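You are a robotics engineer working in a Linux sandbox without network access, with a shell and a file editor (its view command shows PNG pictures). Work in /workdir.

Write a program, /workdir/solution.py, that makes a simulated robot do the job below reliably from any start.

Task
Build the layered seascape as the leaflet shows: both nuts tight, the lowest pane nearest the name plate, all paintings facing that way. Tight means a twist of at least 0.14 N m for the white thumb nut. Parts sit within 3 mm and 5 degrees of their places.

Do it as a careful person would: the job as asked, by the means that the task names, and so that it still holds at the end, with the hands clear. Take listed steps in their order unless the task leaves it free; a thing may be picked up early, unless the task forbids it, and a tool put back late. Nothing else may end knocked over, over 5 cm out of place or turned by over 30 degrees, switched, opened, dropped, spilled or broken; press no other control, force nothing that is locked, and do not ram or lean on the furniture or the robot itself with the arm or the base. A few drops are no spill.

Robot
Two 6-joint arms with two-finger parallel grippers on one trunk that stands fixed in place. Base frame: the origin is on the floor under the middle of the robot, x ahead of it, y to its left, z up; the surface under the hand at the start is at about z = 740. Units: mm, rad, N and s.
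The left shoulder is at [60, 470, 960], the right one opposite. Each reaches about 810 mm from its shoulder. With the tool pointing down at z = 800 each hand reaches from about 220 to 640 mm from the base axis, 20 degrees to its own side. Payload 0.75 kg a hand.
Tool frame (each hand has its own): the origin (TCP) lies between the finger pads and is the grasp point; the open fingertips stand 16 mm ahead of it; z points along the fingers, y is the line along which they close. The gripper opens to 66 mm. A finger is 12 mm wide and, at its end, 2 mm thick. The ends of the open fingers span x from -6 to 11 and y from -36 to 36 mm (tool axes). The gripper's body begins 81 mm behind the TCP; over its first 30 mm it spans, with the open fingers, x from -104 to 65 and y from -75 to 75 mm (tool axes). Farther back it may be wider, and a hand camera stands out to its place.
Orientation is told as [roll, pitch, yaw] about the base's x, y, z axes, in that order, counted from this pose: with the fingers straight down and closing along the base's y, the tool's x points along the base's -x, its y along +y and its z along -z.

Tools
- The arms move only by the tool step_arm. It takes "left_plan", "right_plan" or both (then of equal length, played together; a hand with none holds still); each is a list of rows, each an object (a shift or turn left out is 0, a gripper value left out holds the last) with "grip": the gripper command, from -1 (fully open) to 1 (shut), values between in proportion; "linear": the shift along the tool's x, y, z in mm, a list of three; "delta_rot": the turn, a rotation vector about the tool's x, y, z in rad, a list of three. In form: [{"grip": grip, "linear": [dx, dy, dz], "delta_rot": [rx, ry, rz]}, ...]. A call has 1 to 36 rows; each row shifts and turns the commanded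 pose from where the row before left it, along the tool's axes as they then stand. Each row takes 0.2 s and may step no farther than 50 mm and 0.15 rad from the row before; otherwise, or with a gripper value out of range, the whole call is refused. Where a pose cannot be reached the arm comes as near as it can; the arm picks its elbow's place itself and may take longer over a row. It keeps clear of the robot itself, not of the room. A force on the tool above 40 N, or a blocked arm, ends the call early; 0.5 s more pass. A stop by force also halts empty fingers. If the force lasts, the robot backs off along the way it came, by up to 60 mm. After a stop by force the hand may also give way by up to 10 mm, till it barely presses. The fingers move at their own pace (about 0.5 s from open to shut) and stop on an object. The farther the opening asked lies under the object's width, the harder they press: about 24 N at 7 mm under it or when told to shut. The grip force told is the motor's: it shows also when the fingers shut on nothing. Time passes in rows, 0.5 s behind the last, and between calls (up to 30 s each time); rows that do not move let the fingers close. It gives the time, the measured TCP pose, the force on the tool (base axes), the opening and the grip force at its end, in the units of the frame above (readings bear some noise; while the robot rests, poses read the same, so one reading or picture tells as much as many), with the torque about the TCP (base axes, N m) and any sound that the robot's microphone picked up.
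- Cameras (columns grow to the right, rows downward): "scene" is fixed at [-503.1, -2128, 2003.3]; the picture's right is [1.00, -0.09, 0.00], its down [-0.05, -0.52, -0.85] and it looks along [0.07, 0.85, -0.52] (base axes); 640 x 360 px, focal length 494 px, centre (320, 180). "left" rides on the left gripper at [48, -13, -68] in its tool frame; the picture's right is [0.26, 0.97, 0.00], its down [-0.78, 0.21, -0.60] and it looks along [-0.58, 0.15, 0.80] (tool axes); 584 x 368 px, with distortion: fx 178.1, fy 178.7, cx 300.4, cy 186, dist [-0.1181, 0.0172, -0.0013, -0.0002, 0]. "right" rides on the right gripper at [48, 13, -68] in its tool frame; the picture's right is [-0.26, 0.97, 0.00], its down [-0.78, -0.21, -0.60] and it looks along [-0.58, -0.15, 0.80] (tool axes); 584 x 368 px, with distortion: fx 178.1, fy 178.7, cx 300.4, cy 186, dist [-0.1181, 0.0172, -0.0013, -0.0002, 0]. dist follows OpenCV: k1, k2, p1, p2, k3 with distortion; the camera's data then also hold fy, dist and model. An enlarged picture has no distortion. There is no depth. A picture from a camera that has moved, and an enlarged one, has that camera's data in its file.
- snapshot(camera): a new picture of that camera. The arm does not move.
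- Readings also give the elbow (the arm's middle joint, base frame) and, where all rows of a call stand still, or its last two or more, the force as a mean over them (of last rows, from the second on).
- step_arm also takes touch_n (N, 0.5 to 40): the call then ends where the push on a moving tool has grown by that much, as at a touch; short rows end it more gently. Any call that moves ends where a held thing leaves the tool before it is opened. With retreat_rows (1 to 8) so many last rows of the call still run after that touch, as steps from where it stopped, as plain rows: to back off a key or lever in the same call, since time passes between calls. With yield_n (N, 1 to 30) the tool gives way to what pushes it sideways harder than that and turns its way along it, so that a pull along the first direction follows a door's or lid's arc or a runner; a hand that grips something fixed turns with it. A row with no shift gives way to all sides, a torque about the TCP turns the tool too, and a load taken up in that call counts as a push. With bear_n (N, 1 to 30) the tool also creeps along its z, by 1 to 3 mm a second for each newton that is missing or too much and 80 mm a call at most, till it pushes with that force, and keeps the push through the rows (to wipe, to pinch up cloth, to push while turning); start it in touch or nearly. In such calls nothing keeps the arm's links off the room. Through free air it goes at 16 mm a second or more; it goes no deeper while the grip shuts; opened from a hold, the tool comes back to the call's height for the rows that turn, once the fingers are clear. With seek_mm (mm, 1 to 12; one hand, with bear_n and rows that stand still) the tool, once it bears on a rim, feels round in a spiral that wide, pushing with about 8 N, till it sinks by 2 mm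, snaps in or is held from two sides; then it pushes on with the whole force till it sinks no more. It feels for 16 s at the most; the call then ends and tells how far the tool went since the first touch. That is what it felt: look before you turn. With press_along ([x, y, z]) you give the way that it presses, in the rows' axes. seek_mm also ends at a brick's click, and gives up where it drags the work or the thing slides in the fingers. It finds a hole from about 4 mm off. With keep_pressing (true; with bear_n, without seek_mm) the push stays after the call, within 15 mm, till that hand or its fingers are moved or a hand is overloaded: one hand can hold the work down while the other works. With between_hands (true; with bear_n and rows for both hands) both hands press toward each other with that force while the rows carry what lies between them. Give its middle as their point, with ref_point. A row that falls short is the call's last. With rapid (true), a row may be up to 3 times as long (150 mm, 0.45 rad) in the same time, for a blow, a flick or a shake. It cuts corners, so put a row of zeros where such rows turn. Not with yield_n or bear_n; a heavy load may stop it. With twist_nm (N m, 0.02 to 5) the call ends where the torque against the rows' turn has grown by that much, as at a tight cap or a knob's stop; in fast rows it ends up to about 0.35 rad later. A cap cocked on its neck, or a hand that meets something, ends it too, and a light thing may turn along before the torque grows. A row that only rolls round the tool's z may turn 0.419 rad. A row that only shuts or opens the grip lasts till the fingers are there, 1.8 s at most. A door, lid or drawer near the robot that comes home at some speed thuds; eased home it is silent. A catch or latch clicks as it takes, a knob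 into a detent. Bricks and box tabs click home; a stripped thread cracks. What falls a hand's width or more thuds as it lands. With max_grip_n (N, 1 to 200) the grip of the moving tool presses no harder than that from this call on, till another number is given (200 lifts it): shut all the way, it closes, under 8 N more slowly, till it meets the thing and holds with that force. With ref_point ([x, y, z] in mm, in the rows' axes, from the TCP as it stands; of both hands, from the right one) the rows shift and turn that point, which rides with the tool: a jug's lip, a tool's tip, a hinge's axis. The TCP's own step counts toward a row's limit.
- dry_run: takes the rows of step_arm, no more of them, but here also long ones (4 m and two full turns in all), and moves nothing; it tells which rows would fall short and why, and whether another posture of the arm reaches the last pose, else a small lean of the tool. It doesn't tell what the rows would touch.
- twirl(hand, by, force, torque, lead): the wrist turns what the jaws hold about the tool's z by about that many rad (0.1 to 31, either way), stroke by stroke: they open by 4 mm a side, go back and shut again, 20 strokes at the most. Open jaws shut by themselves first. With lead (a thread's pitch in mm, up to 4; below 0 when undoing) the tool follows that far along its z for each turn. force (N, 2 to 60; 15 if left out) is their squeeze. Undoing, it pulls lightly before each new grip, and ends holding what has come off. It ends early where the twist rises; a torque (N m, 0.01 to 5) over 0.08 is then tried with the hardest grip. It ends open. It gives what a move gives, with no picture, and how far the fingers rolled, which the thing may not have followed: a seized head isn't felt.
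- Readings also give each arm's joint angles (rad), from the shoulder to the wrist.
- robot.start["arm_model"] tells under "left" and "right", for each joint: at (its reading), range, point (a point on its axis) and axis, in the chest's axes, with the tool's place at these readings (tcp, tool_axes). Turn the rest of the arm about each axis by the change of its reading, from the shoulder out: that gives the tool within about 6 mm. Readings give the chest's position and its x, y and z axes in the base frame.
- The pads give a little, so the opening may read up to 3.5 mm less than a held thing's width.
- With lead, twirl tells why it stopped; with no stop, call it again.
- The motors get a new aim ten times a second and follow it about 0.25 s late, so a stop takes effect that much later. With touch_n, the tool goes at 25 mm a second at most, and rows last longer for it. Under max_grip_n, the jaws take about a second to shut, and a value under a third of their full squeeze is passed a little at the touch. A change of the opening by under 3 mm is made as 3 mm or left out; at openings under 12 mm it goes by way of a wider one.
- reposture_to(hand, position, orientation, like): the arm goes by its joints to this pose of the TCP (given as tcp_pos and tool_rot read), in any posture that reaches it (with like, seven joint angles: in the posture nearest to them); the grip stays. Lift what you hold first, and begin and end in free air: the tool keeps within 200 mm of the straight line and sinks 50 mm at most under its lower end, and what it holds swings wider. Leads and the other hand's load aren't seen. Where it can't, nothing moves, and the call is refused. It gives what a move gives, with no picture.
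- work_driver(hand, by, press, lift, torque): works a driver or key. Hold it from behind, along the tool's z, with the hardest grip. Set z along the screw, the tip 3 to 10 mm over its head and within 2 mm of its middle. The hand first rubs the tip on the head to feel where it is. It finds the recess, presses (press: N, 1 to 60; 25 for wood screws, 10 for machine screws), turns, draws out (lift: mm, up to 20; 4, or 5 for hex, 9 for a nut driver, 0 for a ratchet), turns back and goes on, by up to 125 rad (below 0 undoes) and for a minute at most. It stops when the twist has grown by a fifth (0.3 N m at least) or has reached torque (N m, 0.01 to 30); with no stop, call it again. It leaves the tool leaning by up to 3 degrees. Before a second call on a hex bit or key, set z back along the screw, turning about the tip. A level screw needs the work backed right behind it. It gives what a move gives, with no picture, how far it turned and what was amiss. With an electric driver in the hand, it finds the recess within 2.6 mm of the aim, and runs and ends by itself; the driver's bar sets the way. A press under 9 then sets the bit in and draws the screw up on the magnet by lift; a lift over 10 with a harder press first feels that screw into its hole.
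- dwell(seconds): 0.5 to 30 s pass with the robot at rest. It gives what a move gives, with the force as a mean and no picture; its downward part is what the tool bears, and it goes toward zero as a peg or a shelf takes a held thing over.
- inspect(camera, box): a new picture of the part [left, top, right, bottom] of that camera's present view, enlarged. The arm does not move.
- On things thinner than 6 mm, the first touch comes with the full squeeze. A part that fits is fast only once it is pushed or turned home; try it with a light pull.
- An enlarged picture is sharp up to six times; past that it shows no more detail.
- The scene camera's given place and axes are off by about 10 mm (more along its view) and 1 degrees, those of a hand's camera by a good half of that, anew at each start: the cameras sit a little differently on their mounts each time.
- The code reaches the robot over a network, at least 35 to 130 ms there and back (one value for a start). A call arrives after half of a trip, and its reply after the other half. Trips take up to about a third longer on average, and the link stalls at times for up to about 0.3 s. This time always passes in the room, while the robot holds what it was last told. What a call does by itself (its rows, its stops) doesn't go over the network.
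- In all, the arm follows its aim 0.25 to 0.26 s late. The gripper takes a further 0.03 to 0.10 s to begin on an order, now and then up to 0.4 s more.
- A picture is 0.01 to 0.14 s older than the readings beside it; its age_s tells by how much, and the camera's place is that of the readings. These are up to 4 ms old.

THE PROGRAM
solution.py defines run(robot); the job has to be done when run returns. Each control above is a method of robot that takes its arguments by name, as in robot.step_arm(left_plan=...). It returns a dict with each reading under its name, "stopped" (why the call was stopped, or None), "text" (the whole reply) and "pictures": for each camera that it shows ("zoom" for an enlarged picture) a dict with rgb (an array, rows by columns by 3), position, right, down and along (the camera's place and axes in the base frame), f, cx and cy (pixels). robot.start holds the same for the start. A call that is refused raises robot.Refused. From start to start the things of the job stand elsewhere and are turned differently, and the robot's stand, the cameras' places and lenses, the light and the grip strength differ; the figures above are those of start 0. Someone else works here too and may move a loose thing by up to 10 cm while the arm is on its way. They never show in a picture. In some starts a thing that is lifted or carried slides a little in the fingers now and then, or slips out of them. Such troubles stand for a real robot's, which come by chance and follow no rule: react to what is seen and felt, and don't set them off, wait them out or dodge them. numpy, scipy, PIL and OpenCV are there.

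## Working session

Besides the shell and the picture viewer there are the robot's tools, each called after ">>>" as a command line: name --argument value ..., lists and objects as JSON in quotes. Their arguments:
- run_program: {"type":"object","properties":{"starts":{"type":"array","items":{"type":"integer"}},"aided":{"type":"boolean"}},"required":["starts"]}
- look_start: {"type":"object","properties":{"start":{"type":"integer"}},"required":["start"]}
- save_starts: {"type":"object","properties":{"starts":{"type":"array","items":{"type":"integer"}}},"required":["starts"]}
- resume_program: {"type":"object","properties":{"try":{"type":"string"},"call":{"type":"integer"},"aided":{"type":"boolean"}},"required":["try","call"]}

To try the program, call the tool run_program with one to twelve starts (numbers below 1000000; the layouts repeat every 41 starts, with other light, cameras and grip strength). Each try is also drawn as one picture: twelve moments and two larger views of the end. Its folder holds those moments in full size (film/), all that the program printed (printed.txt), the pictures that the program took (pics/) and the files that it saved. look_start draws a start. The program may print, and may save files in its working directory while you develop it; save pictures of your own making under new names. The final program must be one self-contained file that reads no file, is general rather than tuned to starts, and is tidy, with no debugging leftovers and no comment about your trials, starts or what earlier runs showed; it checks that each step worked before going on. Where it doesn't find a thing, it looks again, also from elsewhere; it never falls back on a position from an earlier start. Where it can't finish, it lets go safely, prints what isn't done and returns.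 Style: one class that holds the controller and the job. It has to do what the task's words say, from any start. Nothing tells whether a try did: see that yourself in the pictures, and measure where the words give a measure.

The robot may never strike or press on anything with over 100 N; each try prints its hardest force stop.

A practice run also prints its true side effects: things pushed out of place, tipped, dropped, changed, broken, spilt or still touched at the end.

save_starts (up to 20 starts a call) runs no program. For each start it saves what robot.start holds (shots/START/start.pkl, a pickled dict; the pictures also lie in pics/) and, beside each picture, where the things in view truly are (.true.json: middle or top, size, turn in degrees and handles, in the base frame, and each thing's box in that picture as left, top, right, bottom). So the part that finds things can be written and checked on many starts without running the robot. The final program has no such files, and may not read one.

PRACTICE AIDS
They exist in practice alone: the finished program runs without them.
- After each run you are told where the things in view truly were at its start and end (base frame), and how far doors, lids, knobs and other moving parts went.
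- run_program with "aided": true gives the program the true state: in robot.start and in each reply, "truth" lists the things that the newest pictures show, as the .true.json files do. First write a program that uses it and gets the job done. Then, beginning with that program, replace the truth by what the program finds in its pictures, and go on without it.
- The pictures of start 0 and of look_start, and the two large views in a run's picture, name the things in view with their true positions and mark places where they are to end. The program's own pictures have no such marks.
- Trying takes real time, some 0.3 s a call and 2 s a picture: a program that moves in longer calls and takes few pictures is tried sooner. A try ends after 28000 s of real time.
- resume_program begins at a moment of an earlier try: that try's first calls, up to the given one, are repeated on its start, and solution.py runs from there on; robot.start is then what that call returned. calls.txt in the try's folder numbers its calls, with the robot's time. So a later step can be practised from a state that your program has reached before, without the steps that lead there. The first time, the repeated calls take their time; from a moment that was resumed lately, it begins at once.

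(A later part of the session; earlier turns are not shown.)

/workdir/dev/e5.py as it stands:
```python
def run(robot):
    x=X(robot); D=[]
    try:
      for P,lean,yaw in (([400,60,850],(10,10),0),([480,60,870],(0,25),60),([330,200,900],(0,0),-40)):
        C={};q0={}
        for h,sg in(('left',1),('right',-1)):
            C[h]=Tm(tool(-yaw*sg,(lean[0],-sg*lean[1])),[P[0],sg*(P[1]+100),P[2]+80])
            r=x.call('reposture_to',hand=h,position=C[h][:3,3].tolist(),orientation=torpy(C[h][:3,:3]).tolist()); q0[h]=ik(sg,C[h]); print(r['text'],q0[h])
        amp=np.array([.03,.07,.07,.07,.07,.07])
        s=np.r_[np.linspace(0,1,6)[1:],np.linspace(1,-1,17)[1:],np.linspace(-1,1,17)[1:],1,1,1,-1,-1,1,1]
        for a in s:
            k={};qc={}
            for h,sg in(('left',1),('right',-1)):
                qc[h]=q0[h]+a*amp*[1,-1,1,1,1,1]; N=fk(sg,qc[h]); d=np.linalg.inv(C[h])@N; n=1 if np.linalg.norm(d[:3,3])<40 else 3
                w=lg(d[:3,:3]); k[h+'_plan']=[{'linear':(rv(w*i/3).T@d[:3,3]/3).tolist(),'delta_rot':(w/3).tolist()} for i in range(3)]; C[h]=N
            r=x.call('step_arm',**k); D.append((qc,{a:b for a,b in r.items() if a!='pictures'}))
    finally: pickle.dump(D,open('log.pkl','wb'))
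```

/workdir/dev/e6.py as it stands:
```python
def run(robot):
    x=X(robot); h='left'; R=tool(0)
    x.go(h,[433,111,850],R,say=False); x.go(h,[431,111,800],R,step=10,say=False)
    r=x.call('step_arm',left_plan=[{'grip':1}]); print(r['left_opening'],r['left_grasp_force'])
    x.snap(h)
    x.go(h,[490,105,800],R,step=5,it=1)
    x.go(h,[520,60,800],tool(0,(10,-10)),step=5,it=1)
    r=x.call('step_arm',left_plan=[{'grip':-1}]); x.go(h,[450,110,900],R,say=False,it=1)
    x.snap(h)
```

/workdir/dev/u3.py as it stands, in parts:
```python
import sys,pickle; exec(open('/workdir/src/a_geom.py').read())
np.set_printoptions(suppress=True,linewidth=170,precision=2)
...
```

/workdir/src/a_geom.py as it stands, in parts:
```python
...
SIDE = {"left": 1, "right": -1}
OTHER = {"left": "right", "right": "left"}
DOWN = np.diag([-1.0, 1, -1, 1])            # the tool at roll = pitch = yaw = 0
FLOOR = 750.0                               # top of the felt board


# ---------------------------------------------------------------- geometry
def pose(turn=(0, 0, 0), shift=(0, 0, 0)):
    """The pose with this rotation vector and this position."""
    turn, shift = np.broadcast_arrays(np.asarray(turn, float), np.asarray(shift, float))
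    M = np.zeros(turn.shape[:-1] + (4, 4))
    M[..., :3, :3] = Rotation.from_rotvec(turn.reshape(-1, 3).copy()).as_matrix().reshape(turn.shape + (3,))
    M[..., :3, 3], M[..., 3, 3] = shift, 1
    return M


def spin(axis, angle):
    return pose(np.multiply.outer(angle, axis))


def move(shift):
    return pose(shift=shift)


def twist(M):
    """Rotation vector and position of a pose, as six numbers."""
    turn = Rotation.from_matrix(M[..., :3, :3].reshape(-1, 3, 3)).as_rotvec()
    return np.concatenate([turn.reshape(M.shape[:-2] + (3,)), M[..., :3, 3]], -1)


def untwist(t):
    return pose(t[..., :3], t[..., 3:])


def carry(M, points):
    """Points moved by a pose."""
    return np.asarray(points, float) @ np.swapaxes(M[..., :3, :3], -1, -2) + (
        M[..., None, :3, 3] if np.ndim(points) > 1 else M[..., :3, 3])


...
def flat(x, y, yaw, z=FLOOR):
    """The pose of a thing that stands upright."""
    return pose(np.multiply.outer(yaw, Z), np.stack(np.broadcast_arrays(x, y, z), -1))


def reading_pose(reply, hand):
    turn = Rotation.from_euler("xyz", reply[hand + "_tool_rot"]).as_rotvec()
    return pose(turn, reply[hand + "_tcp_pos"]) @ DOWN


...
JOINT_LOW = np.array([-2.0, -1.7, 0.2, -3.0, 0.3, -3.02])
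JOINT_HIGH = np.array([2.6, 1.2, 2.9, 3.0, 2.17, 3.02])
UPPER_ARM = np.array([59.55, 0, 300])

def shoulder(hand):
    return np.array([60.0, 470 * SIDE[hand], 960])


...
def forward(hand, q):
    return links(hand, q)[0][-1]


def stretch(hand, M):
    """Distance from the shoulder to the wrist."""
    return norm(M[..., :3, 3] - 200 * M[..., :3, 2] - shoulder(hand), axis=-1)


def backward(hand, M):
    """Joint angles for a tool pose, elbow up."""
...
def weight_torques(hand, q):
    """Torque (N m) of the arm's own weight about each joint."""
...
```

```bash
cd /workdir/src && cat > b_shapes.py <<'E'


# ---------------------------------------------------------------- shapes

def box(x0, x1, y0, y1, z0, z1):
    return np.array(list(itertools.product((x0, x1), (y0, y1), (z0, z1))), float)


def rod(x, y, *rings, sides=16):
    """A solid of revolution from its (radius, height) rings."""
    angles = np.arange(sides) * 2 * pi / sides
    return np.array([[x + r * np.cos(a), y + r * np.sin(a), z] for r, z in rings for a in angles])


def planes_of(corners):
    planes = ConvexHull(corners).equations
    return planes[np.unique(np.round(planes, 4) + 0.0, axis=0, return_index=True)[1]]


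def edge_samples(a, b, left, right, step):
    """Rows of point, stretch of edge, and the normals on its two sides."""
    count = max(1, round(norm(b - a) / step))
    return [np.r_[a + (b - a) * (k + 0.5) / count, (b - a) / count, left, right] for k in range(count)]


def model(solids, marks=(), step=2.5):
    """The edges of a union of convex solids, and of marks drawn on level faces."""
    hulls = [planes_of(corners) for corners in solids]
    rows, owner = [], []
    for number, corners in enumerate(solids):
        hull = ConvexHull(corners)
        normals = hull.equations[:, :3]
        for face, corner in itertools.product(range(len(normals)), range(3)):
            beside = hull.neighbors[face, corner]
            if beside > face and normals[face] @ normals[beside] < 0.9999:
                ends = corners[np.delete(hull.simplices[face], corner)]
                rows += edge_samples(*ends, normals[face], normals[beside], step)
        owner += [number] * (len(rows) - len(owner))
    rows, owner = np.array(rows), np.array(owner)
    angles = (np.arange(24)[:, None] + 0.37) * pi / 12
    across = np.cross(rows[:, 3:6] / norm(rows[:, 3:6], axis=1)[:, None], rows[:, 6:9])
    probes = rows[:, None, :3] + 0.1 * (np.cos(angles) * rows[:, None, 6:9] + np.sin(angles) * across[:, None])
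    inside = np.array([(probes @ h[:, :3].T + h[:, 3] < 1e-6).all(2) for h in hulls])
    filled = inside.any(0).sum(1)
    joint = filled > inside[owner, np.arange(len(rows))].sum(1)
    rows[joint, 6:] = 0
    rows = list(rows[~joint | ((filled != 12) & (filled < 23))])
    for outline in marks:
        for a, b in zip(outline, np.roll(outline, -1, 0)):
            rows += edge_samples(a, b, Z, Z, step)
    rows = np.array(rows)
    bend = (rows[:, 6:9] * rows[:, 9:]).sum(1)
    corners = np.vstack(solids)
    return Record(points=rows[:, :3], along=rows[:, 3:6], left=rows[:, 6:9], right=rows[:, 9:],
                  smooth=(bend > 0.9) & (bend < 0.9999), hulls=hulls,
                  low=corners.min(0), high=corners.max(0))


def hidden(hulls, eye, points):
    """Which points lie behind one of these convex solids."""
    rays = points - eye
    length = norm(rays, axis=1)
    result = np.zeros(len(points), bool)
    for planes in hulls:
        slope = rays @ planes[:, :3].T / length[:, None]
        meet = -(planes[:, :3] @ eye + planes[:, 3] + 0.05) / np.where(abs(slope) < 1e-9, 1e-9, slope)
        leave = np.minimum(np.where(slope >= 0, meet, np.inf).min(1), length - 0.4)
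        result |= np.where(slope < 0, meet, 0).max(1) < leave
    return result


DECK = 18.0                                 # top of the base
CHANNEL_FLOOR = 10.0
PIN_Y = 71.0
STUD_TOP = 55.5
RAIL_HOLE_Y = 6.0
RAIL_HEIGHT = 26.0
NOTCH_FLOOR = 4.0
PITCH = 22.0                                # from notch to notch
PANES = {"sand": 50, "surf": 62, "wave": 74, "boat": 86, "lighthouse": 98, "hill": 110, "sunset": 122}
HOLDERS = [(-200, -275), (-215, 275), (-90, -275), (-130, 275), (-45, 275), (25, -295), (47, 295)]


def base_model(DECK=DECK, CHANNEL_FLOOR=CHANNEL_FLOOR, cw=11.5, cl=75.5, PIN_Y=PIN_Y, px=66, r=3, STUD_TOP=STUD_TOP, ph=14, ch=1.0):
    """The base; its name plate is on the face toward -x."""
    solids = [box(-92, 92, -92, 92, 0, CHANNEL_FLOOR)]
    for s in (1, -1):
        solids += [box(-92, 92, cw * s, 92 * s, CHANNEL_FLOOR, DECK), box(cl * s, 92 * s, -cw, cw, CHANNEL_FLOOR, DECK)]
        for x, top in ((-px, DECK + ph), (0, STUD_TOP), (px, DECK + ph)):
            solids.append(rod(x, PIN_Y * s, (r, DECK), (r, top - ch), (r - ch, top)))
    return model(solids)


def rail_model(back=-5.0, hole_y=RAIL_HOLE_Y, hole=3.4, tooth=24.0, notch=3.0, lead=1.5, drop=4.3, floor=NOTCH_FLOOR):
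    """A rail; its notches open toward -y."""
    solids = [box(-86, 86, back, 17, 0, RAIL_HEIGHT), box(-86, 86, -17, back, 0, floor)]
    for k in range(-4, 4):
        a, b = k * PITCH + notch, (k + 1) * PITCH - notch
        a, lead_a = (a, lead) if k > -4 else (-86, 0)
        b, lead_b = (b, lead) if k < 3 else (86, 0)
        outline = [(a, floor), (b, floor), (b, tooth - drop), (b - lead_b, tooth), (a + lead_a, tooth), (a, tooth - drop)]
        solids.append(np.array([[x, y, z] for x, z in outline for y in (-17, back)]))
    return model(solids, [rod(x, hole_y, (hole, RAIL_HEIGHT)) for x in (-66, 0, 66)])


def bar_model(pitch=20.0, a=2.5, b=4.0):
    lamps = [np.array([[-a, -b, 16], [a, -b, 16], [a, b, 16], [-a, b, 16]]) + k * pitch * X for k in range(-3, 4)]
    return model([box(-75, 75, -11, 11, 0, 16)], lamps)


def nut_model(r=9.7, top=18.0):
    return model([rod(0, 0, (r, 0), (r, top), sides=24)])


def pane_model(height):
    """A pane; its painting faces -y."""
    return model([box(-60, 60, -2.5, 2.5, 0, height)])


def board_model(gap=3.0, out=11.0, half=30.0, top=12.0):
    """The felt board with the pairs of strips that hold the panes."""
    strips = [box(x + gap * s, x + out * s, y - half, y + half, 0, top) for x, y in HOLDERS for s in (1, -1)]
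    return model([box(-275, 275, -380, 380, -10, 0)] + strips, step=5)


def finger_corners(side, opening, xa=-1.0, xb=9.0, t=1.6, zt=16.2, x0=-13.8, x1=12.0, x2=-12.0, x3=15.7, w=18.5, y1=3.4):
    """The wedge of a finger and the bulge behind it, in the tool frame."""
    wedge = np.array([[xa, 0, zt], [xb, 0, zt], [xb, t, zt], [xa, t, zt],
                      [x0, y1, -20], [x1, y1, -20], [x3, w, -20], [x2, w, -20]])
    return [(corners + opening / 2 * Y) * [1, side, 1] for corners in (wedge, box(-20, 22, 2, 48, -81, -20))]


def fingers_model(opening, **k):
    """The outlines of the two fingertips."""
    shape = model([finger_corners(side, opening, **k)[0] for side in (1, -1)], step=1.5)
    shape.smooth[:] = True
    near_tip = shape.points[:, 2] > -10
    for field in ("points", "along", "left", "right", "smooth"):
        setattr(shape, field, getattr(shape, field)[near_tip])
    return shape


# ---------------------------------------------------------------- pictures

def project(view, points, lens):
    """Pixels of points given in the camera's frame; lens holds the errors of focal length and centre."""
    xy = points[..., :2] / np.maximum(points[..., 2:], 1e-3)
    r2 = np.minimum((xy * xy).sum(-1, keepdims=True), 25)
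    k1, k2, p1, p2, k3 = view.dist
    a, b = xy[..., :1], xy[..., 1:]
    xy = xy * (1 + r2 * (k1 + r2 * (k2 + r2 * k3))) + np.concatenate(
        [2 * p1 * a * b + p2 * (r2 + 2 * a * a), p1 * (r2 + 2 * b * b) + 2 * p2 * a * b], -1)
    return (xy * (1 + lens[..., :1]) + lens[..., 1:]) * view.focal + view.centre


def sample(image, pixels):
    return cv2.remap(image, pixels[..., 0].astype(np.float32), pixels[..., 1].astype(np.float32),
                     cv2.INTER_LINEAR, borderMode=cv2.BORDER_REPLICATE)


def in_sight(view, points, lens, blockers):
    """Which points of the camera's frame the picture shows."""
    pixels = project(view, points, lens)
    shown = (points[:, 2] > 15) & (pixels > 3).all(1) & (pixels < np.array(view.image.shape[1::-1]) - 4).all(1)
    for hulls, M in blockers:
        back = inv(M)
        shown[shown] = ~hidden(hulls, back[:3, 3], carry(back, points[shown]))
    return shown


def visible_edges(view, shape, M, lens, blockers):
    """The shape's edges in the picture, and how each moves across itself with the pose and the lens."""
    eye = inv(M)[:3, 3]
    left, right = (((eye - shape.points) * normals).sum(1) >= 0 for normals in (shape.left, shape.right))
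    pick = np.flatnonzero(np.where(shape.smooth, left != right, left | right))
    pick = pick[in_sight(view, carry(M, shape.points[pick]), lens, blockers)]
    pick = pick[~hidden(shape.hulls, eye, shape.points[pick])]
    if len(pick) < 8:
        return None
    points = shape.points[pick]
    pixels = project(view, carry(M, points), lens)
    along = project(view, carry(M, points + shape.along[pick]), lens) - pixels
    length = norm(along, axis=1) + 1e-9
    normal = along[:, ::-1] * [1, -1] / length[:, None]
    nudges = np.diag([1e-5] * 3 + [1e-3] * 3 + [1e-5] * 3)
    moved = project(view, carry(M @ untwist(nudges[:, :6]), points), lens + nudges[:, None, 6:])
    return Record(pixels=pixels, normal=normal, weight=np.minimum(length, 6) / 6, pick=pick,
                  slope=((moved - pixels) * normal).sum(2).T / nudges.diagonal())


def edge_peaks(view, edges, reach):
    """Offsets and strengths of the best few picture edges across each model edge."""
    offsets = np.arange(-reach - 1.5, reach + 1.51, 0.5)
    across = edges.pixels[:, None] + offsets[:, None] * edges.normal[:, None]
    along = (edges.normal[:, ::-1] * [1, -1])[:, None]
    profile = sum(sample(view.image, across + k * along) for k in (-1.5, -0.5, 0.5, 1.5)) / 4
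    change = norm(profile[:, 4:] - profile[:, :-4], axis=2)
    before, here, after = change[:, :-2], change[:, 1:-1], change[:, 2:]
    contrast = here / (profile[:, 3:-3].mean(2) + 70)
    strength = np.where((here > before) & (here >= after), np.clip((contrast - 0.025) / 0.12, 0, 1), 0)
    offset = offsets[3:-3] + 0.25 * (before - after) / np.minimum(before - 2 * here + after, -1e-6)
    best = np.argsort(-(strength > 0).astype(float) * contrast, axis=1)[:, :3 + int(reach / 8)]
    return np.take_along_axis(offset, best, 1), np.take_along_axis(strength, best, 1)


def fit_edges(view, shape, M, lens, spread, blockers):
    """Fits a shape expected at M in the camera's frame; spread is the covariance of pose and lens.

    Gives the pose and lens found, the share of the edges that the picture
    bears out, and what the picture alone tells about the nine numbers.
    """
    rng = np.random.default_rng(0)
    prior = inv(spread)
    gone = np.zeros(9)
    for width, starts in ((1.0, 80), (0.3, 24), (0.0, 1), (0.0, 1)):
        edges = visible_edges(view, shape, M, lens, blockers)
        if edges is None:
            return None
        J = edges.slope
        doubt = width * np.percentile(np.sqrt((J @ spread * J).sum(1)), 80)
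        reach = np.clip(round(3 * doubt), 3, 50)
        offset, strength = edge_peaks(view, edges, reach)
        steps = rng.standard_normal((starts, 9)) @ np.linalg.cholesky(spread).T * width
        steps[0] = 0
        for scale in np.geomspace(np.clip(doubt / 2, 1.2, 8), 1.0, 8 if width else 3):
            miss = offset - (steps @ J.T)[:, :, None]
            pull = strength / (1 + (miss / scale) ** 2) ** 2
            miss = np.take_along_axis(miss, pull.argmax(2)[..., None], 2)[..., 0]
            pull = pull.max(2) * edges.weight / scale ** 2
            information = (pull[..., None] * J).transpose(0, 2, 1) @ J
            push = (pull * miss) @ J
            step = np.linalg.solve(information + prior, (push - (steps + gone) @ prior)[..., None])[..., 0]
            steps += step
        miss = offset - (steps @ J.T)[:, :, None]
        support = (strength * np.exp(-(miss / 1.2) ** 2)).max(2) @ edges.weight
        best = np.argmax(support - 0.5 * ((steps + gone) @ prior * (steps + gone)).sum(1))
        M, lens, gone = M @ untwist(steps[best, :6]), lens + steps[best, 6:], gone + steps[best]
    return Record(pose=M, lens=lens, share=support[0] / edges.weight.sum(), size=edges.weight.sum(),
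                  information=information[0], push=push[0] - information[0] @ step[0],
                  surprise=np.sqrt(gone @ prior @ gone))
E
cat > c_core.py <<'E'


# Prior spread of an arm's errors: joint zeros, sag, shoulder, camera mount, lens, passing slack.
ARM_SPREAD = np.r_[[0.025] * 3, [0.035] * 2, 0.05, 0.002, 0.003, 0.02, 0.02, 0.004, 0.004, 2.0,
                   [0.01] * 3, [4.0] * 3, 0.01, 0.01, 0.01, 0.0012, 0.0015, 0.0015, [0.003] * 3]
ZEROS, SAG, ROOT, MOUNT, LENS, SLACK = (slice(a, b) for a, b in itertools.pairwise((0, 6, 10, 13, 19, 22, 28)))


def standing(shift, yaw):
    """Spread of a thing that rests on something level."""
    return np.array([0.003, 0.003, yaw, shift, shift, 0.25])


class SeascapeBuilder:
    """Controller and job."""

    def __init__(self, robot):
        self.robot = robot
        self.reply = robot.start
        self.state = np.zeros(2 * len(ARM_SPREAD))
        self.cov = np.diag(np.tile(ARM_SPREAD, 2) ** 2)
        self.things = []
        self.views = []
        self.arms = {}
        for number, hand in enumerate(SIDE):
            q = backward(hand, reading_pose(self.reply, hand))
            self.arms[hand] = Record(block=np.arange(len(ARM_SPREAD)) + number * len(ARM_SPREAD),
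                                     q=q, aim=q, way=np.zeros(6), held=None)

    # ------------------------------------------------------------ estimation

    def bend(self, hand, q, errors):
        """How far the joints truly are from their readings."""
        sag = np.zeros(errors.shape[:-1] + (6,))
        sag[..., 1:5] = errors[..., SAG]
        return errors[..., ZEROS] + errors[..., SLACK] + sag * weight_torques(hand, q)

    def root(self, hand, errors):
        lean = errors[..., ROOT]
        return pose(lean * [1, 1, 0], shoulder(hand) + lean * Z) @ move(-shoulder(hand))

    def tool(self, hand, q=None, state=None):
        """Where the tool truly is at these joint readings."""
        arm = self.arms[hand]
        q = arm.q if q is None else q
        errors = (self.state if state is None else state)[..., arm.block]
        return self.root(hand, errors) @ forward(hand, q + self.bend(hand, q, errors))

    def joints(self, hand, M):
        """The joint readings at which the tool truly is at M."""
        errors = self.state[self.arms[hand].block]
        q = backward(hand, inv(self.root(hand, errors)) @ M)
        return q - self.bend(hand, q, errors)

    def camera(self, view, state=None):
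        state = self.state if state is None else state
        mount = untwist(state[..., self.arms[view.hand].block[MOUNT]])
        return self.tool(view.hand, view.q, state) @ view.mount @ mount

    def lens(self, view, state=None):
        return (self.state if state is None else state)[..., self.arms[view.hand].block[LENS]]

    def frame(self, carrier, state=None):
        """The pose of a hand or a thing; with None, of the room."""
        state = self.state if state is None else state
        if carrier is None:
            return np.eye(4)
        if isinstance(carrier, str):
            return self.tool(carrier, state=state)
        return self.frame(carrier.carrier, state) @ carrier.pose @ untwist(state[..., carrier.block])

    def add(self, name, shape, **more):
        """A new thing, not yet found."""
        size = len(self.state)
        self.state, self.cov = np.pad(self.state, (0, 6)), np.pad(self.cov, (0, 6))
        thing = Record(name=name, shape=shape, block=np.arange(size, size + 6), carrier=None, pose=None, **more)
        self.things.append(thing)
        return thing

    def put(self, thing, carrier, M, spread):
        """Forgets where the thing was: it is at M in its carrier's frame."""
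        thing.carrier, thing.pose = carrier, M
        self.state[thing.block] = self.cov[thing.block] = self.cov[:, thing.block] = 0
        self.doubt(thing, spread)

    def doubt(self, thing, spread):
        self.cov[thing.block, thing.block] += np.square(spread)

    def expect(self, view, place, about=None):
        """The pose in the camera's frame, the lens, and their slopes over the state.

        place gives the pose in the room for a stack of states.
        """
        states = self.state + 1e-5 * np.eye(len(self.state) + 1)[:, 1:]
        M = inv(self.camera(view, states)) @ place(states)
        values = np.c_[twist(inv(M[0] if about is None else about) @ M), self.lens(view, states)]
        return M[0], values[0], (values[1:] - values[0]).T / 1e-5

    def blockers(self, view, thing):
        """What may hide the thing, in the camera's frame."""
        back = inv(self.camera(view))
        result = [(other.shape.hulls[:1] if other.name == "rail" else other.shape.hulls, back @ self.frame(other))
                  for other in self.things if other is not thing and other.pose is not None]
        return result + [(view.fingers, back @ self.tool(view.hand, view.q))]

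    def sight(self, view, shape, place, blockers, spread=np.zeros(6)):
        M, values, slopes = self.expect(view, place)
        spread = slopes @ self.cov @ slopes.T + np.diag(np.r_[spread ** 2 + FIT_FLOOR[:6], FIT_FLOOR[6:]])
        return fit_edges(view, shape, M, values[6:], spread, blockers)

    def absorb(self, view, place, fit):
        """Kalman update with a fit."""
        soften = inv(np.eye(9) + fit.information * FIT_FLOOR)
        information, push = soften @ fit.information, soften @ fit.push
        before = self.state
        for _ in range(2):
            _, values, slopes = self.expect(view, place, fit.pose)
            miss = values - np.r_[np.zeros(6), fit.lens] + slopes @ (before - self.state)
            gain = self.cov @ slopes.T @ inv(np.eye(9) + information @ slopes @ self.cov @ slopes.T)
            self.state = before + gain @ (push - information @ miss)
        self.cov -= gain @ information @ slopes @ self.cov
        self.cov = (self.cov + self.cov.T) / 2

    def see(self, view, thing):
        """Takes in what the picture tells of the thing. False if it isn't there, None if out of sight."""
        def place(states):
            return self.frame(thing, states)
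        fit = self.sight(view, thing.shape, place, self.blockers(view, thing))
        if fit is None or fit.size < thing.least_size:
            return None
        if fit.share < thing.least_share or fit.surprise > 6:
            return False
        self.absorb(view, place, fit)
        return True

    def see_fingers(self, view):
        """The fingertips show how the camera sits on the hand."""
        def place(states):
            return self.tool(view.hand, view.q, states)
        fit = self.sight(view, fingers_model(self.opening(view.hand)), place, [])
        if fit is not None and fit.share > 0.6:
            self.absorb(view, place, fit)

    def view_of(self, hand, picture):
        axes = np.eye(4)
        axes[:3] = np.array([picture[key] for key in ("right", "down", "along", "position")]).T
        opening = self.opening(hand)
        margin = np.array([0, 0, 0, 1.0])
        return Record(hand=hand, q=self.arms[hand].q, image=picture["rgb"].astype(np.float32),
                      mount=inv(reading_pose(self.reply, hand)) @ untwist(twist(axes)),
                      focal=np.array([picture["f"], picture.get("fy", picture["f"])]),
                      centre=np.array([picture["cx"], picture["cy"]]) - 0.5,
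                      dist=picture.get("dist", np.zeros(5)),
                      fingers=[planes_of(c) - margin for side in (1, -1) for c in finger_corners(side, opening)])

    def opening(self, hand):
        return self.reply[hand + "_opening"]

    def take_readings(self, reply):
        """The slack of an arm changes as it moves."""
        self.reply = reply
        for hand, arm in self.arms.items():
            q = backward(hand, reading_pose(reply, hand))
            travel = abs(q - arm.q).max()
            if travel > 0.002:
                slack, kept = arm.block[SLACK], 0.95 * np.exp(-travel / 0.6)
                self.state[slack] *= kept
                self.cov[slack] *= kept
                self.cov[:, slack] *= kept
                self.cov[slack, slack] += (1 - kept ** 2) * ARM_SPREAD[SLACK] ** 2
            arm.q = q
E
sed -i 's/^def standing(shift, yaw):/# What no single fit is trusted beyond: turn, shift, lens (as variances).\nFIT_FLOOR = np.array([0.0015] * 3 + [0.15] * 3 + [0.001] * 3) ** 2\n\n\ndef standing(shift, yaw):/' c_core.py
cat > ../dev/env.py <<'E'
import glob,pickle,time,json,sys,os
exec(''.join(open(f).read() for f in sorted(glob.glob('/workdir/src/[a-y]_*.py'))))
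np.set_printoptions(suppress=True,linewidth=190,precision=2)
def overlay(view,items,scale=1.5,blockers=()):
    im=cv2.resize(view.image.clip(0,255).astype(np.uint8),None,fx=scale,fy=scale,interpolation=cv2.INTER_CUBIC)
    for it in items:
        shape,M,lens=it[:3]; e=visible_edges(view,shape,M,lens,it[3] if len(it)>3 else blockers)
        if e is None: continue
        for a in (e.pixels+.5)*scale-.5: cv2.circle(im,tuple(int(round(v*4)) for v in a),3,(255,0,255),-1,cv2.LINE_AA,2)
    return im
def sheet(ims,name='/tmp/m.png',cols=2):
    h=max(i.shape[0] for i in ims);w=max(i.shape[1] for i in ims)
    ims=[np.pad(i,((0,h-i.shape[0]),(0,w-i.shape[1]),(0,0))) for i in ims]; ims+=[ims[0]*0]*(-len(ims)%cols)
    cv2.imwrite(name,np.vstack([np.hstack(ims[i:i+cols]) for i in range(0,len(ims),cols)])[...,::-1])
def label(im,t): cv2.putText(im,str(t),(4,16),0,.5,(255,0,0),1,cv2.LINE_AA); return im
def pp(M):
    t=twist(M); return f"({t[3]:.1f},{t[4]:.1f},{t[5]:.1f}|{degrees(t[0]):.1f},{degrees(t[1]):.1f},{degrees(t[2]):.1f})"
E
cat > ../dev/u4.py <<'E'
exec(open('/workdir/dev/env.py').read())
S=base_model()
for st,b in ((0,(535,30)),(19,(485,-20)),(30,(435,-20))):
    L=pickle.load(open(f'/workdir/runs/008_start{st}/log.pkl','rb')); s0=pickle.load(open(f'/workdir/shots/{st}/start.pkl','rb'))
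    B=SeascapeBuilder(Record(start=s0)); base=B.add('base',S,least_size=20,least_share=.5); B.put(base,None,flat(*b,0),standing(10,.03))
    for h in SIDE: B.see_fingers(B.view_of(h,s0['pictures'][h]))
    t0=time.time(); out=[]
    for e in L:
        B.take_readings(e['last']); v=B.view_of(e['cam'],e['pic'])
        if e['tag']=='f':
            if e['last'][e['cam']+'_opening']>10: B.see_fingers(v)
            continue
        pl=lambda s:B.frame(base,s); M0=B.expect(v,pl)[0]; f=B.sight(v,S,pl,B.blockers(v,base))
        ok=B.see(v,base); d=twist(inv(M0)@f.pose)
        out.append(f"{e['cam'][0]}{'' if ok else '!'}{f.share:.2f}/{f.surprise:.1f}/{norm(d[3:]):.1f}")
    print(st,' '.join(out)); print(pp(B.frame(base)),(time.time()-t0)/len(L))
    for h in SIDE:
        x=B.state[B.arms[h].block]; sd=np.sqrt(B.cov.diagonal())[B.arms[h].block]
        print(' ',h,'zeros',degrees(x[ZEROS]),'sag',x[SAG]*1e3,'root',x[ROOT]*[1e3,1e3,1],'mount',x[MOUNT]*[57,57,57,1,1,1],'lens',x[LENS]*1e3,'+-',sd[LENS]*1e3)
E
python3 ../dev/u4.py
```

```text
0 l0.87/1.5/8.9 l0.89/0.8/1.1 l0.89/1.1/1.4 l0.87/1.0/1.1 l0.83/1.2/0.5 l0.85/0.8/0.2 l0.86/1.1/1.5 l0.85/0.7/0.7 l0.89/0.9/0.9 l0.79/1.1/1.0 l0.83/1.0/0.4 l0.82/0.5/0.2 l0.84/0.8/0.8 l0.87/0.5/0.4 l0.83/1.0/0.7 l0.84/0.3/0.3 l0.83/0.6/0.3 l0.83/0.7/0.6 l0.89/0.9/0.6 l0.80/0.5/0.7 l0.88/0.5/0.6 l0.83/0.9/0.7 l0.81/0.7/0.3 l0.85/0.8/0.5 l0.84/1.0/1.3 l0.88/0.6/0.1 l0.89/0.6/0.8 l0.86/0.4/0.3 l0.86/0.8/0.3 l0.86/0.8/0.3 l0.84/0.6/0.4 l0.83/0.4/0.3 r0.81/1.1/6.0 r0.78/1.5/0.7 r0.78/0.7/0.9 r0.79/0.5/0.4 r0.81/0.5/0.4 r0.80/0.9/0.8 r0.82/1.8/2.2 r0.84/0.4/0.8 r0.82/0.8/0.9 r0.82/0.5/0.8 r0.80/0.7/0.2 r0.82/1.1/0.7 r0.86/0.9/0.9 r0.79/0.4/0.5 r0.79/0.7/0.6 r0.82/0.4/0.4 r0.83/0.3/0.2 r0.83/0.4/0.4 r0.81/0.7/0.9 r0.80/0.6/0.4 r0.73/1.2/0.6 r0.81/0.7/0.5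 r0.82/1.2/0.8 r0.82/0.7/0.2 r0.84/0.9/0.8 r0.80/0.7/0.4 r0.77/0.6/0.8 r0.75/0.4/0.2 r0.75/0.8/0.4 r0.75/0.9/0.4 r0.78/0.5/0.5 r0.85/0.6/0.8
(533.4,27.4,750.0|-0.0,0.2,-0.3) 0.22105646447131508
  left zeros [ 0.87  0.29  0.41 -1.39 -1.85  0.58] sag [-0.52  1.46 -0.97 -0.65] root [ 2.01 -1.73 -0.91] mount [-0.18 -0.17 -0.2   0.24  0.03 -1.91] lens [1.56 0.23 1.14] +- [1.54 1.39 2.11]
  right zeros [ 0.38  0.4  -0.38 -1.3   1.06  0.16] sag [-0.05 -0.01  1.08  3.07] root [-1.48 -0.97 -0.89] mount [-0.03 -0.54  0.01  2.1   2.67 -1.35] lens [ 0.75 -2.33 -1.  ] +- [1.62 1.33 2.23]
19 l0.87/0.8/7.0 l0.91/1.2/3.3 l0.88/1.1/1.1 l0.86/1.0/1.0 l0.85/1.2/0.6 l0.85/2.0/1.1 l0.88/1.7/2.1 l0.86/0.8/0.9 l0.88/2.0/1.2 l0.83/1.0/0.9 l0.81/0.8/0.4 l0.81/1.6/0.5 l0.84/0.9/1.0 l0.87/0.9/0.8 l0.83/1.0/0.9 l0.85/1.0/0.5 l0.87/1.4/0.4 l0.86/1.2/0.6 l0.81/1.0/1.2 l0.90/0.6/0.5 l0.85/0.6/0.8 l0.88/1.3/1.3 l0.89/1.2/0.5 l0.86/0.9/0.4 l0.89/1.0/0.2 l0.87/0.6/0.7 l0.86/0.5/0.6 l0.84/1.1/1.0 l0.84/0.6/0.2 l0.84/0.4/0.2 l0.84/0.7/0.5 l0.85/1.0/0.8 r0.85/2.0/18.2 r0.80/1.9/2.2 r0.77/1.2/1.1 r0.81/0.5/0.7 r0.83/0.5/0.4 r0.81/0.7/0.6 r0.81/1.2/1.9 r0.85/0.9/0.7 r0.84/1.0/0.6 r0.82/1.0/0.7 r0.85/2.0/1.4 r0.83/1.6/0.7 r0.82/0.8/0.4 r0.85/0.7/0.4 r0.85/0.3/0.4 r0.87/0.6/0.5 r0.88/1.2/0.8 r0.88/1.2/0.6 r0.80/0.6/0.5 r0.81/0.7/0.6 r0.88/0.8/0.6 r0.81/0.7/0.6 r0.80/0.8/0.4 r0.82/1.0/0.2 r0.84/0.4/0.2 r0.84/0.6/0.2 r0.81/0.5/0.5 r0.88/0.3/0.3 r0.88/1.0/0.7 r0.89/1.1/0.7 r0.84/1.1/0.9 r0.80/0.4/0.2
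(490.8,-18.7,750.1|0.1,0.2,0.3) 0.22468233422229164
  left zeros [-0.51  0.42 -0.45  0.56 -0.78 -2.01] sag [0.02 0.37 3.82 5.28] root [-0.54  0.58 -1.12] mount [ 0.41 -0.12 -0.38 -2.07  2.65  5.07] lens [5.38 0.9  3.19] +- [1.46 1.29 2.04]
  right zeros [ 1.14  0.45 -0.68 -2.23 -2.88  1.71] sag [-0.08  0.41  5.48  7.71] root [-2.78 -1.19 -2.14] mount [ 0.09 -0.01  0.62  5.78  0.29 -6.47] lens [ 1.51 -3.88 -0.85] +- [1.81 1.53 2.28]
30 l0.86/0.9/4.4 l0.88/1.6/3.6 l0.87/1.0/1.4 l0.84/1.8/1.1 l0.85/3.1/1.7 l0.84/4.2/2.6 l0.81/1.0/0.4 l0.84/1.2/2.0 l0.85/0.6/0.4 l0.83/0.6/0.8 l0.85/0.9/0.4 l0.84/3.3/2.0 l0.82/1.5/0.4 l0.78/1.4/1.0 l0.83/0.7/0.5 l0.85/0.9/0.9 l0.85/1.5/0.7 l0.83/2.2/1.0 l0.86/0.9/0.5 l0.82/0.7/0.5 l0.81/0.4/0.3 l0.87/1.4/1.1 l0.86/2.9/1.0 l0.87/2.3/1.0 l0.81/0.7/0.8 l0.85/1.2/0.9 l0.88/0.6/0.4 l0.84/0.4/0.4 l0.80/2.1/0.7 l0.81/2.3/1.2 l0.86/0.9/0.7 l0.79/1.4/0.6 r0.89/2.5/11.4 r0.83/1.5/4.3 r0.86/2.1/2.6 r0.89/1.5/1.4 r0.91/1.6/0.6 r0.89/3.2/1.0 r0.88/0.6/1.0 r0.83/1.3/1.2 r0.84/2.1/1.8 r0.85/1.8/1.0 r0.84/2.3/0.9 r0.85/2.2/0.8 r0.89/1.4/0.9 r0.88/1.5/0.5 r0.87/1.6/0.5 r0.87/0.8/0.3 r0.86/1.0/0.3 r0.86/1.4/0.8 r0.82/0.7/0.7 r0.84/1.9/1.4 r0.91/1.4/1.6 r0.85/0.9/0.9 r0.85/0.8/0.3 r0.87/1.9/1.3 r0.90/1.1/0.9 r0.85/0.6/0.5 r0.85/1.0/0.6 r0.89/0.7/0.6 r0.88/2.2/1.3 r0.87/3.2/2.1 r0.89/0.6/0.2 r0.87/0.4/0.4
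(433.3,-20.4,750.1|-0.0,0.2,-0.2) 0.22532166619049876
  left zeros [-0.04  0.15  0.11  0.36 -0.39 -2.84] sag [-0.46  1.22  5.33  6.75] root [-0.27  0.11 -1.54] mount [ 0.31  0.21  0.2   0.31 -2.74  0.58] lens [ 4.52 -0.76  1.54] +- [1.76 1.46 2.09]
  right zeros [-0.28 -0.24  0.16  0.98  0.    7.61] sag [ 0.37  0.61 11.64  7.26] root [ 0.71  0.45 -2.07] mount [-0.35  0.07 -0.26  4.06 -2.34  0.38] lens [ 3.16 -3.68  0.75] +- [1.84 1.41 2.06]
```

```bash
cd /workdir/src && python3 - <<'E'
s=open('c_core.py').read()
a=s.index('    def take_readings')
s=s[:a]+'''    def attend(self, hand, q):
        """Makes the arm's slack that of this posture: it changes as the arm moves."""
        arm = self.arms[hand]
        travel = abs(q - arm.slack_at).max()
        if travel > 0.002:
            slack, kept = arm.block[SLACK], 0.95 * np.exp(-travel / 0.6)
            self.state[slack] *= kept
            self.cov[slack] *= kept
            self.cov[:, slack] *= kept
            self.cov[slack, slack] += (1 - kept ** 2) * ARM_SPREAD[SLACK] ** 2
            arm.slack_at = q

    def call(self, control, **arguments):
        reply = getattr(self.robot, control)(**arguments)
        if "left_tcp_pos" in reply:
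            self.reply = reply
            for hand, arm in self.arms.items():
                arm.q = backward(hand, reading_pose(reply, hand))
                self.attend(hand, arm.q)
        return reply

    def photograph(self, hand, points=None):
        """A new picture: of the whole view, or enlarged round these points of the room."""
        arm = self.arms[hand]
        if points is None:
            return self.view_of(hand, self.call("snapshot", camera=hand)["pictures"][hand])
        wide = Record(**{**vars(arm.wide), "q": arm.q})
        pixels = project(wide, carry(inv(self.camera(wide)), points), self.lens(wide))
        size = np.array(wide.image.shape[1::-1])
        low, high = np.clip(pixels.min(0) - 8, 0, size), np.clip(pixels.max(0) + 8, 0, size)
        half = size * np.clip(((high - low) / size).max(), 0.2, 1) / 2
        middle = np.clip((low + high) / 2, half, size - half)
        part = [int(round(v)) for v in np.r_[middle - half, middle + half]]
        return self.view_of(hand, self.call("inspect", camera=hand, box=part)["pictures"]["zoom"])
'''
s=s.replace('''q=q, aim=q, way=np.zeros(6), held=None)
''','''q=q, slack_at=q, aim=q, way=np.zeros(6), trim=np.zeros((2, 6)), held=None)
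            self.arms[hand].wide = self.view_of(hand, robot.start["pictures"][hand])
''')
s=s.replace('''        M, values, slopes = self.expect(view, place)
        spread =''','''        self.attend(view.hand, view.q)
        M, values, slopes = self.expect(view, place)
        spread =''')
open('c_core.py','w').write(s)
E
cat > d_motion.py <<'E'

    # ------------------------------------------------------------ motion

    def lag(self, hand, q, way):
        """How far the aim must lead each joint, against its weight and its friction."""
        weight = weight_torques(hand, q)
        friction = JOINT_FRICTION + 0.00155 * abs(weight) * [0, 1, 0, 0, 0, 0]
        return weight * JOINT_GIVE + way * friction + self.arms[hand].trim[(way > 0).astype(int), range(6)]

    def drive(self, hand, path, pace=1.0, free=True, grip=None):
        """Moves through these joint readings. In free air, learns from where the arm comes to rest."""
        arm = self.arms[hand]
        start = q = arm.q
        aims = [arm.aim]
        for target in path:
            way = np.where(abs(target - q) > 0.0007, np.sign(target - q), arm.way)
            if (way != arm.way)[1:3].any():
                aims.append(q + self.lag(hand, q, way))
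            aims.append(target + self.lag(hand, target, way))
            q, arm.way = target, way
        rows = []
        for a, b in itertools.pairwise(aims):
            poses = forward(hand, np.linspace(a, b, 9))
            steps = twist(inv(poses[:-1]) @ poses[1:])
            size = max(norm(steps[:, :3], axis=1).max() / 0.14, norm(steps[:, 3:], axis=1).max() / 46) * 8
            poses = forward(hand, np.linspace(a, b, int(size / pace) + 2))
            rows += [{"delta_rot": step[:3].tolist(), "linear": step[3:].tolist()}
                     for step in twist(inv(poses[:-1]) @ poses[1:])]
        if grip is not None:
            rows[0]["grip"] = grip
        if abs(q - start).max() > 0.03:
            rows.append({})
        arm.aim = aims[-1]
        for first in range(0, len(rows), 36):
            reply = self.call("step_arm", **{hand + "_plan": rows[first:first + 36]})
            if reply["stopped"]:
                arm.aim, arm.way = arm.q + self.lag(hand, arm.q, 0 * q), 0 * q
                return False
        if free:
            miss = q - arm.q
            excess = miss - np.clip(miss, -0.008, 0.008)
            same_way = np.array([arm.way <= 0, arm.way > 0])
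            arm.trim += excess + np.where(same_way, 0.4, 0.1) * (miss - excess)
        return True

    def glide(self, hand, poses, **options):
        """Moves the tool through these poses, straight from each to the next."""
        path = np.vstack([line(a, b) for a, b in itertools.pairwise([self.tool(hand), *poses])])
        return self.drive(hand, self.joints(hand, path), **options)

    def settle(self, hand, goal, tolerance, tries=5):
        """Moves a short way in free air, and corrects till the tool is this near the goal sideways."""
        for _ in range(tries):
            if not self.glide(hand, [goal], pace=0.6):
                return False
            miss = twist(inv(goal) @ self.tool(hand))
            shift = goal[:3, :3] @ miss[3:]
            if norm(shift * [1, 1, 0.4]) + 40 * norm(miss[:3]) < tolerance + 0.15:
                break
        return True

    def obstacles(self, hand, skip):
        """Points on everything that this hand must not touch."""
        points = [carry(self.frame(thing), thing.cloud) for thing in self.things
                  if thing.pose is not None and thing.carrier != hand and not any(thing is s for s in skip)]
        return np.vstack(points + [carry(self.tool(OTHER[hand]), HAND_CLOUD)])

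    def clearance(self, hand, tools, opening, skip=(), load=None):
        """Least gap round the hand at each of these poses; load holds the corners of what it carries."""
        solids = [c for side in (1, -1) for c in finger_corners(side, opening)] + HAND_SOLIDS
        solids += [] if load is None else [load]
        points = self.obstacles(hand, skip)
        near = norm(points[:, None, :2] - tools[:, :2, 3], axis=2).min(1) < 300
        local = carry(inv(tools), points[near]).astype(np.float32)
        gaps = [carry(tools, np.vstack(solids))[..., 2].min(1) - TABLE]
        for corners in solids:
            planes = planes_of(corners).astype(np.float32)
            gaps.append((local @ planes[:, :3].T + planes[:, 3]).max(2).min(1, initial=300))
        return np.min(gaps, axis=0)

    def travel(self, hand, goal, grip=None):
        """Goes to a pose in free air, over whatever is in the way."""
        held = self.arms[hand].held
        load = None if held is None else carry(held.pose, bounds(held.shape))
        opening = self.opening(hand) if grip is None else max(self.opening(hand), 33 * (1 - grip))
        start, best = self.tool(hand), (-np.inf, None)
        for rise in (None, 0, 25, 50, 80, 110, 150, 200):
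            if rise is None:
                path = self.joints(hand, np.array([goal]))
            else:
                top = max(start[2, 3], goal[2, 3]) + rise
                up, down = (within_reach(hand, move((top - M[2, 3]) * Z) @ M) for M in (start, goal))
                path = self.joints(hand, np.vstack([line(start, up, 60), [down], line(down, goal, 60)]))
            dense = np.vstack([np.linspace(a, b, 2 + int(abs(b - a).max() / 0.04))
                               for a, b in itertools.pairwise([self.arms[hand].q, *path])])
            gaps = self.clearance(hand, self.tool(hand, dense), opening, load=load)
            moved = np.r_[0, np.cumsum(norm(np.diff(self.tool(hand, dense)[:, :3, 3], axis=0), axis=1))]
            wanted = np.minimum(18, np.minimum(gaps[0] + 0.1 * moved, gaps[-1] + 0.1 * (moved[-1] - moved)) - 2)
            if (gaps - wanted).min() > best[0]:
                best = (gaps - wanted).min(), path
            if best[0] >= 0:
                break
        return self.drive(hand, best[1], pace=1.0 if held is None else 0.6, grip=grip)

    def withdraw(self, hand):
        """Takes the hand out of the other one's way."""
        rest = flat(300, 330 * SIDE[hand], 0, 1000) @ DOWN
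        if norm(self.tool(hand)[:3, 3] - rest[:3, 3]) > 30:
            self.travel(hand, rest)

    def grip(self, hand, opening):
        """Sets the opening; 0 is the full squeeze."""
        self.call("step_arm", **{hand + "_plan": [{"grip": grip_for(opening)}]})
E
cat >> a_geom.py <<'E'


def within_reach(hand, M):
    """The pose, drawn level toward the shoulder as far as the arm's length asks."""
    wrist = M[:3, 3] - 200 * M[:3, 2] - shoulder(hand)
    share = np.sqrt(max(REACH ** 2 - wrist[2] ** 2, 0)) / norm(wrist[:2])
    return move(min(share - 1, 0) * wrist * [1, 1, 0]) @ M


def effort(hand, M):
    """How awkward a pose is for the arm; infinite where it can't be reached."""
    q, length = backward(hand, M), stretch(hand, M)
    spare = np.minimum(q - JOINT_LOW, JOINT_HIGH - q).min(-1)
    cost = (np.maximum(length - 560, 0) / 20) ** 2 + (np.maximum(0.3 - spare, 0) / 0.2) ** 2
    return np.where((length < REACH) & (spare > 0) & (M[..., 0, 3] > 215), cost, np.inf)


def grip_for(opening):
    return float(np.clip(1 - opening / 33, -1, 1))
E
python3 - <<'E'
s=open('/workdir/src/a_geom.py').read()
s=s.replace('''FLOOR = 750.0                               # top of the felt board
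''','''FLOOR = 750.0                               # top of the felt board
TABLE = 740.0
''')
s=s.replace('''UPPER_ARM = np''','''JOINT_FRICTION = np.array([2.0, 7.8, 6.3, 3.0, 4.5, 2.0]) / 1000
JOINT_GIVE = np.array([0, -3.35, -1.6, -9.0, -10.0, 0]) / 1000      # rad per N m of weight
REACH = 598.0                               # shoulder to wrist
UPPER_ARM = np''')
s=s.replace('''def reading_pose(''','''def line(a, b, step=20):
    """Poses from just after a to b, along a straight line."""
    way = twist(inv(a) @ b)
    count = 1 + int(max(norm(way[3:]), 150 * norm(way[:3])) / step)
    return a @ untwist(np.outer(np.arange(1, count + 1) / count, way))


def reading_pose(''')
open('/workdir/src/a_geom.py','w').write(s)
s=open('/workdir/src/b_shapes.py').read()
s=s.replace('''def hidden(''','''def bounds(shape):
    return box(*np.c_[shape.low, shape.high].ravel())


def cloud(corners, step):
    """Points all over the faces of a box."""
    low, high = corners.min(0), corners.max(0)
    grid = np.array(list(itertools.product(*(np.linspace(a, b, 2 + int((b - a) / step)) for a, b in zip(low, high)))))
    return grid[((grid == low) | (grid == high)).any(1)]


def hidden(''')
s=s.replace('''def fingers_model(''','''HAND_SOLIDS = [box(-104, 65, -75, 75, -125, -81), box(35, 65, -30, 30, -81, -62), box(-50, 50, -50, 50, -250, -125)]
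HAND_CLOUD = np.vstack([cloud(box(-125, 85, -95, 95, -140, -60), 45), cloud(box(-35, 35, -65, 65, -60, 30), 35),
                        cloud(box(-65, 65, -65, 65, -260, -140), 65)])


def fingers_model(''')
open('/workdir/src/b_shapes.py','w').write(s)
E
cat > ../dev/rec.py <<'E'


import pickle, time, traceback
np.set_printoptions(suppress=True,linewidth=190,precision=2)
def pp(M):
    t=twist(M); return f"({t[3]:.1f},{t[4]:.1f},{t[5]:.1f}|{degrees(t[0]):.1f},{degrees(t[1]):.1f},{degrees(t[2]):.1f})"
class Rec:
    def __init__(s,r):
        s.r=r; s.start=r.start; s.Refused=r.Refused; s.log=[('start',{},s.slim(r.start))]; s.n=0; s.f=open('log.txt','w')
    def slim(s,r): return {**r,'pictures':{c:{k:v for k,v in p.items() if k!='rgb'} for c,p in (r.get('pictures') or {}).items()}}
    def __getattr__(s,name):
        def f(**k):
            r=getattr(s.r,name)(**k); s.n+=1; s.log.append((name,k,s.slim(r)))
            if r.get('stopped'): s.say('STOPPED',name,r['stopped'])
            for l in r['text'].split('\n'):
                if l and not l.startswith(('t:','left_','right_','chest','left joints','right joints')) and name not in('snapshot','inspect'): s.say('  TEXT',l[:200])
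            return r
        return f
    def say(s,*a): print(s.n,*a,file=s.f,flush=True)
    def save(s): pickle.dump(s.log,open('log.pkl','wb'))
E
cat > ../dev/x1.py <<'E'
def run(robot):
    r=Rec(robot); B=SeascapeBuilder(r)
    try:
        for h,sg in SIDE.items(): B.withdraw(h)
        for h,sg in SIDE.items():
            for x,y,z,yaw,lx,ly in ((310,320,1000,0,0,0),(450,320,1010,-20,15,0),(520,270,1020,20,35,0),(420,130,1020,-30,30,-10),(400,130,1000,-90,0,0),(320,120,990,20,12,0),(330,200,950,70,10,-20)):
                G=pose(radians([ly*sg,-lx,0]),(x,y*sg,z))@spin(Z,radians(yaw*sg))@DOWN
                B.travel(h,G); r.say(h,effort(h,G),pp(inv(G)@B.tool(h))); B.photograph(h)
            B.withdraw(h)
    except Exception: traceback.print_exc()
    finally: r.save()
E
cat > ../mk.sh <<'E'
#!/bin/sh
cd /workdir; cat src/[a-y]_*.py dev/rec.py dev/$1.py > solution.py; python3 -c "import solution" && wc -l solution.py
E
chmod +x ../mk.sh; ../mk.sh x1
```

```text
770 solution.py
```

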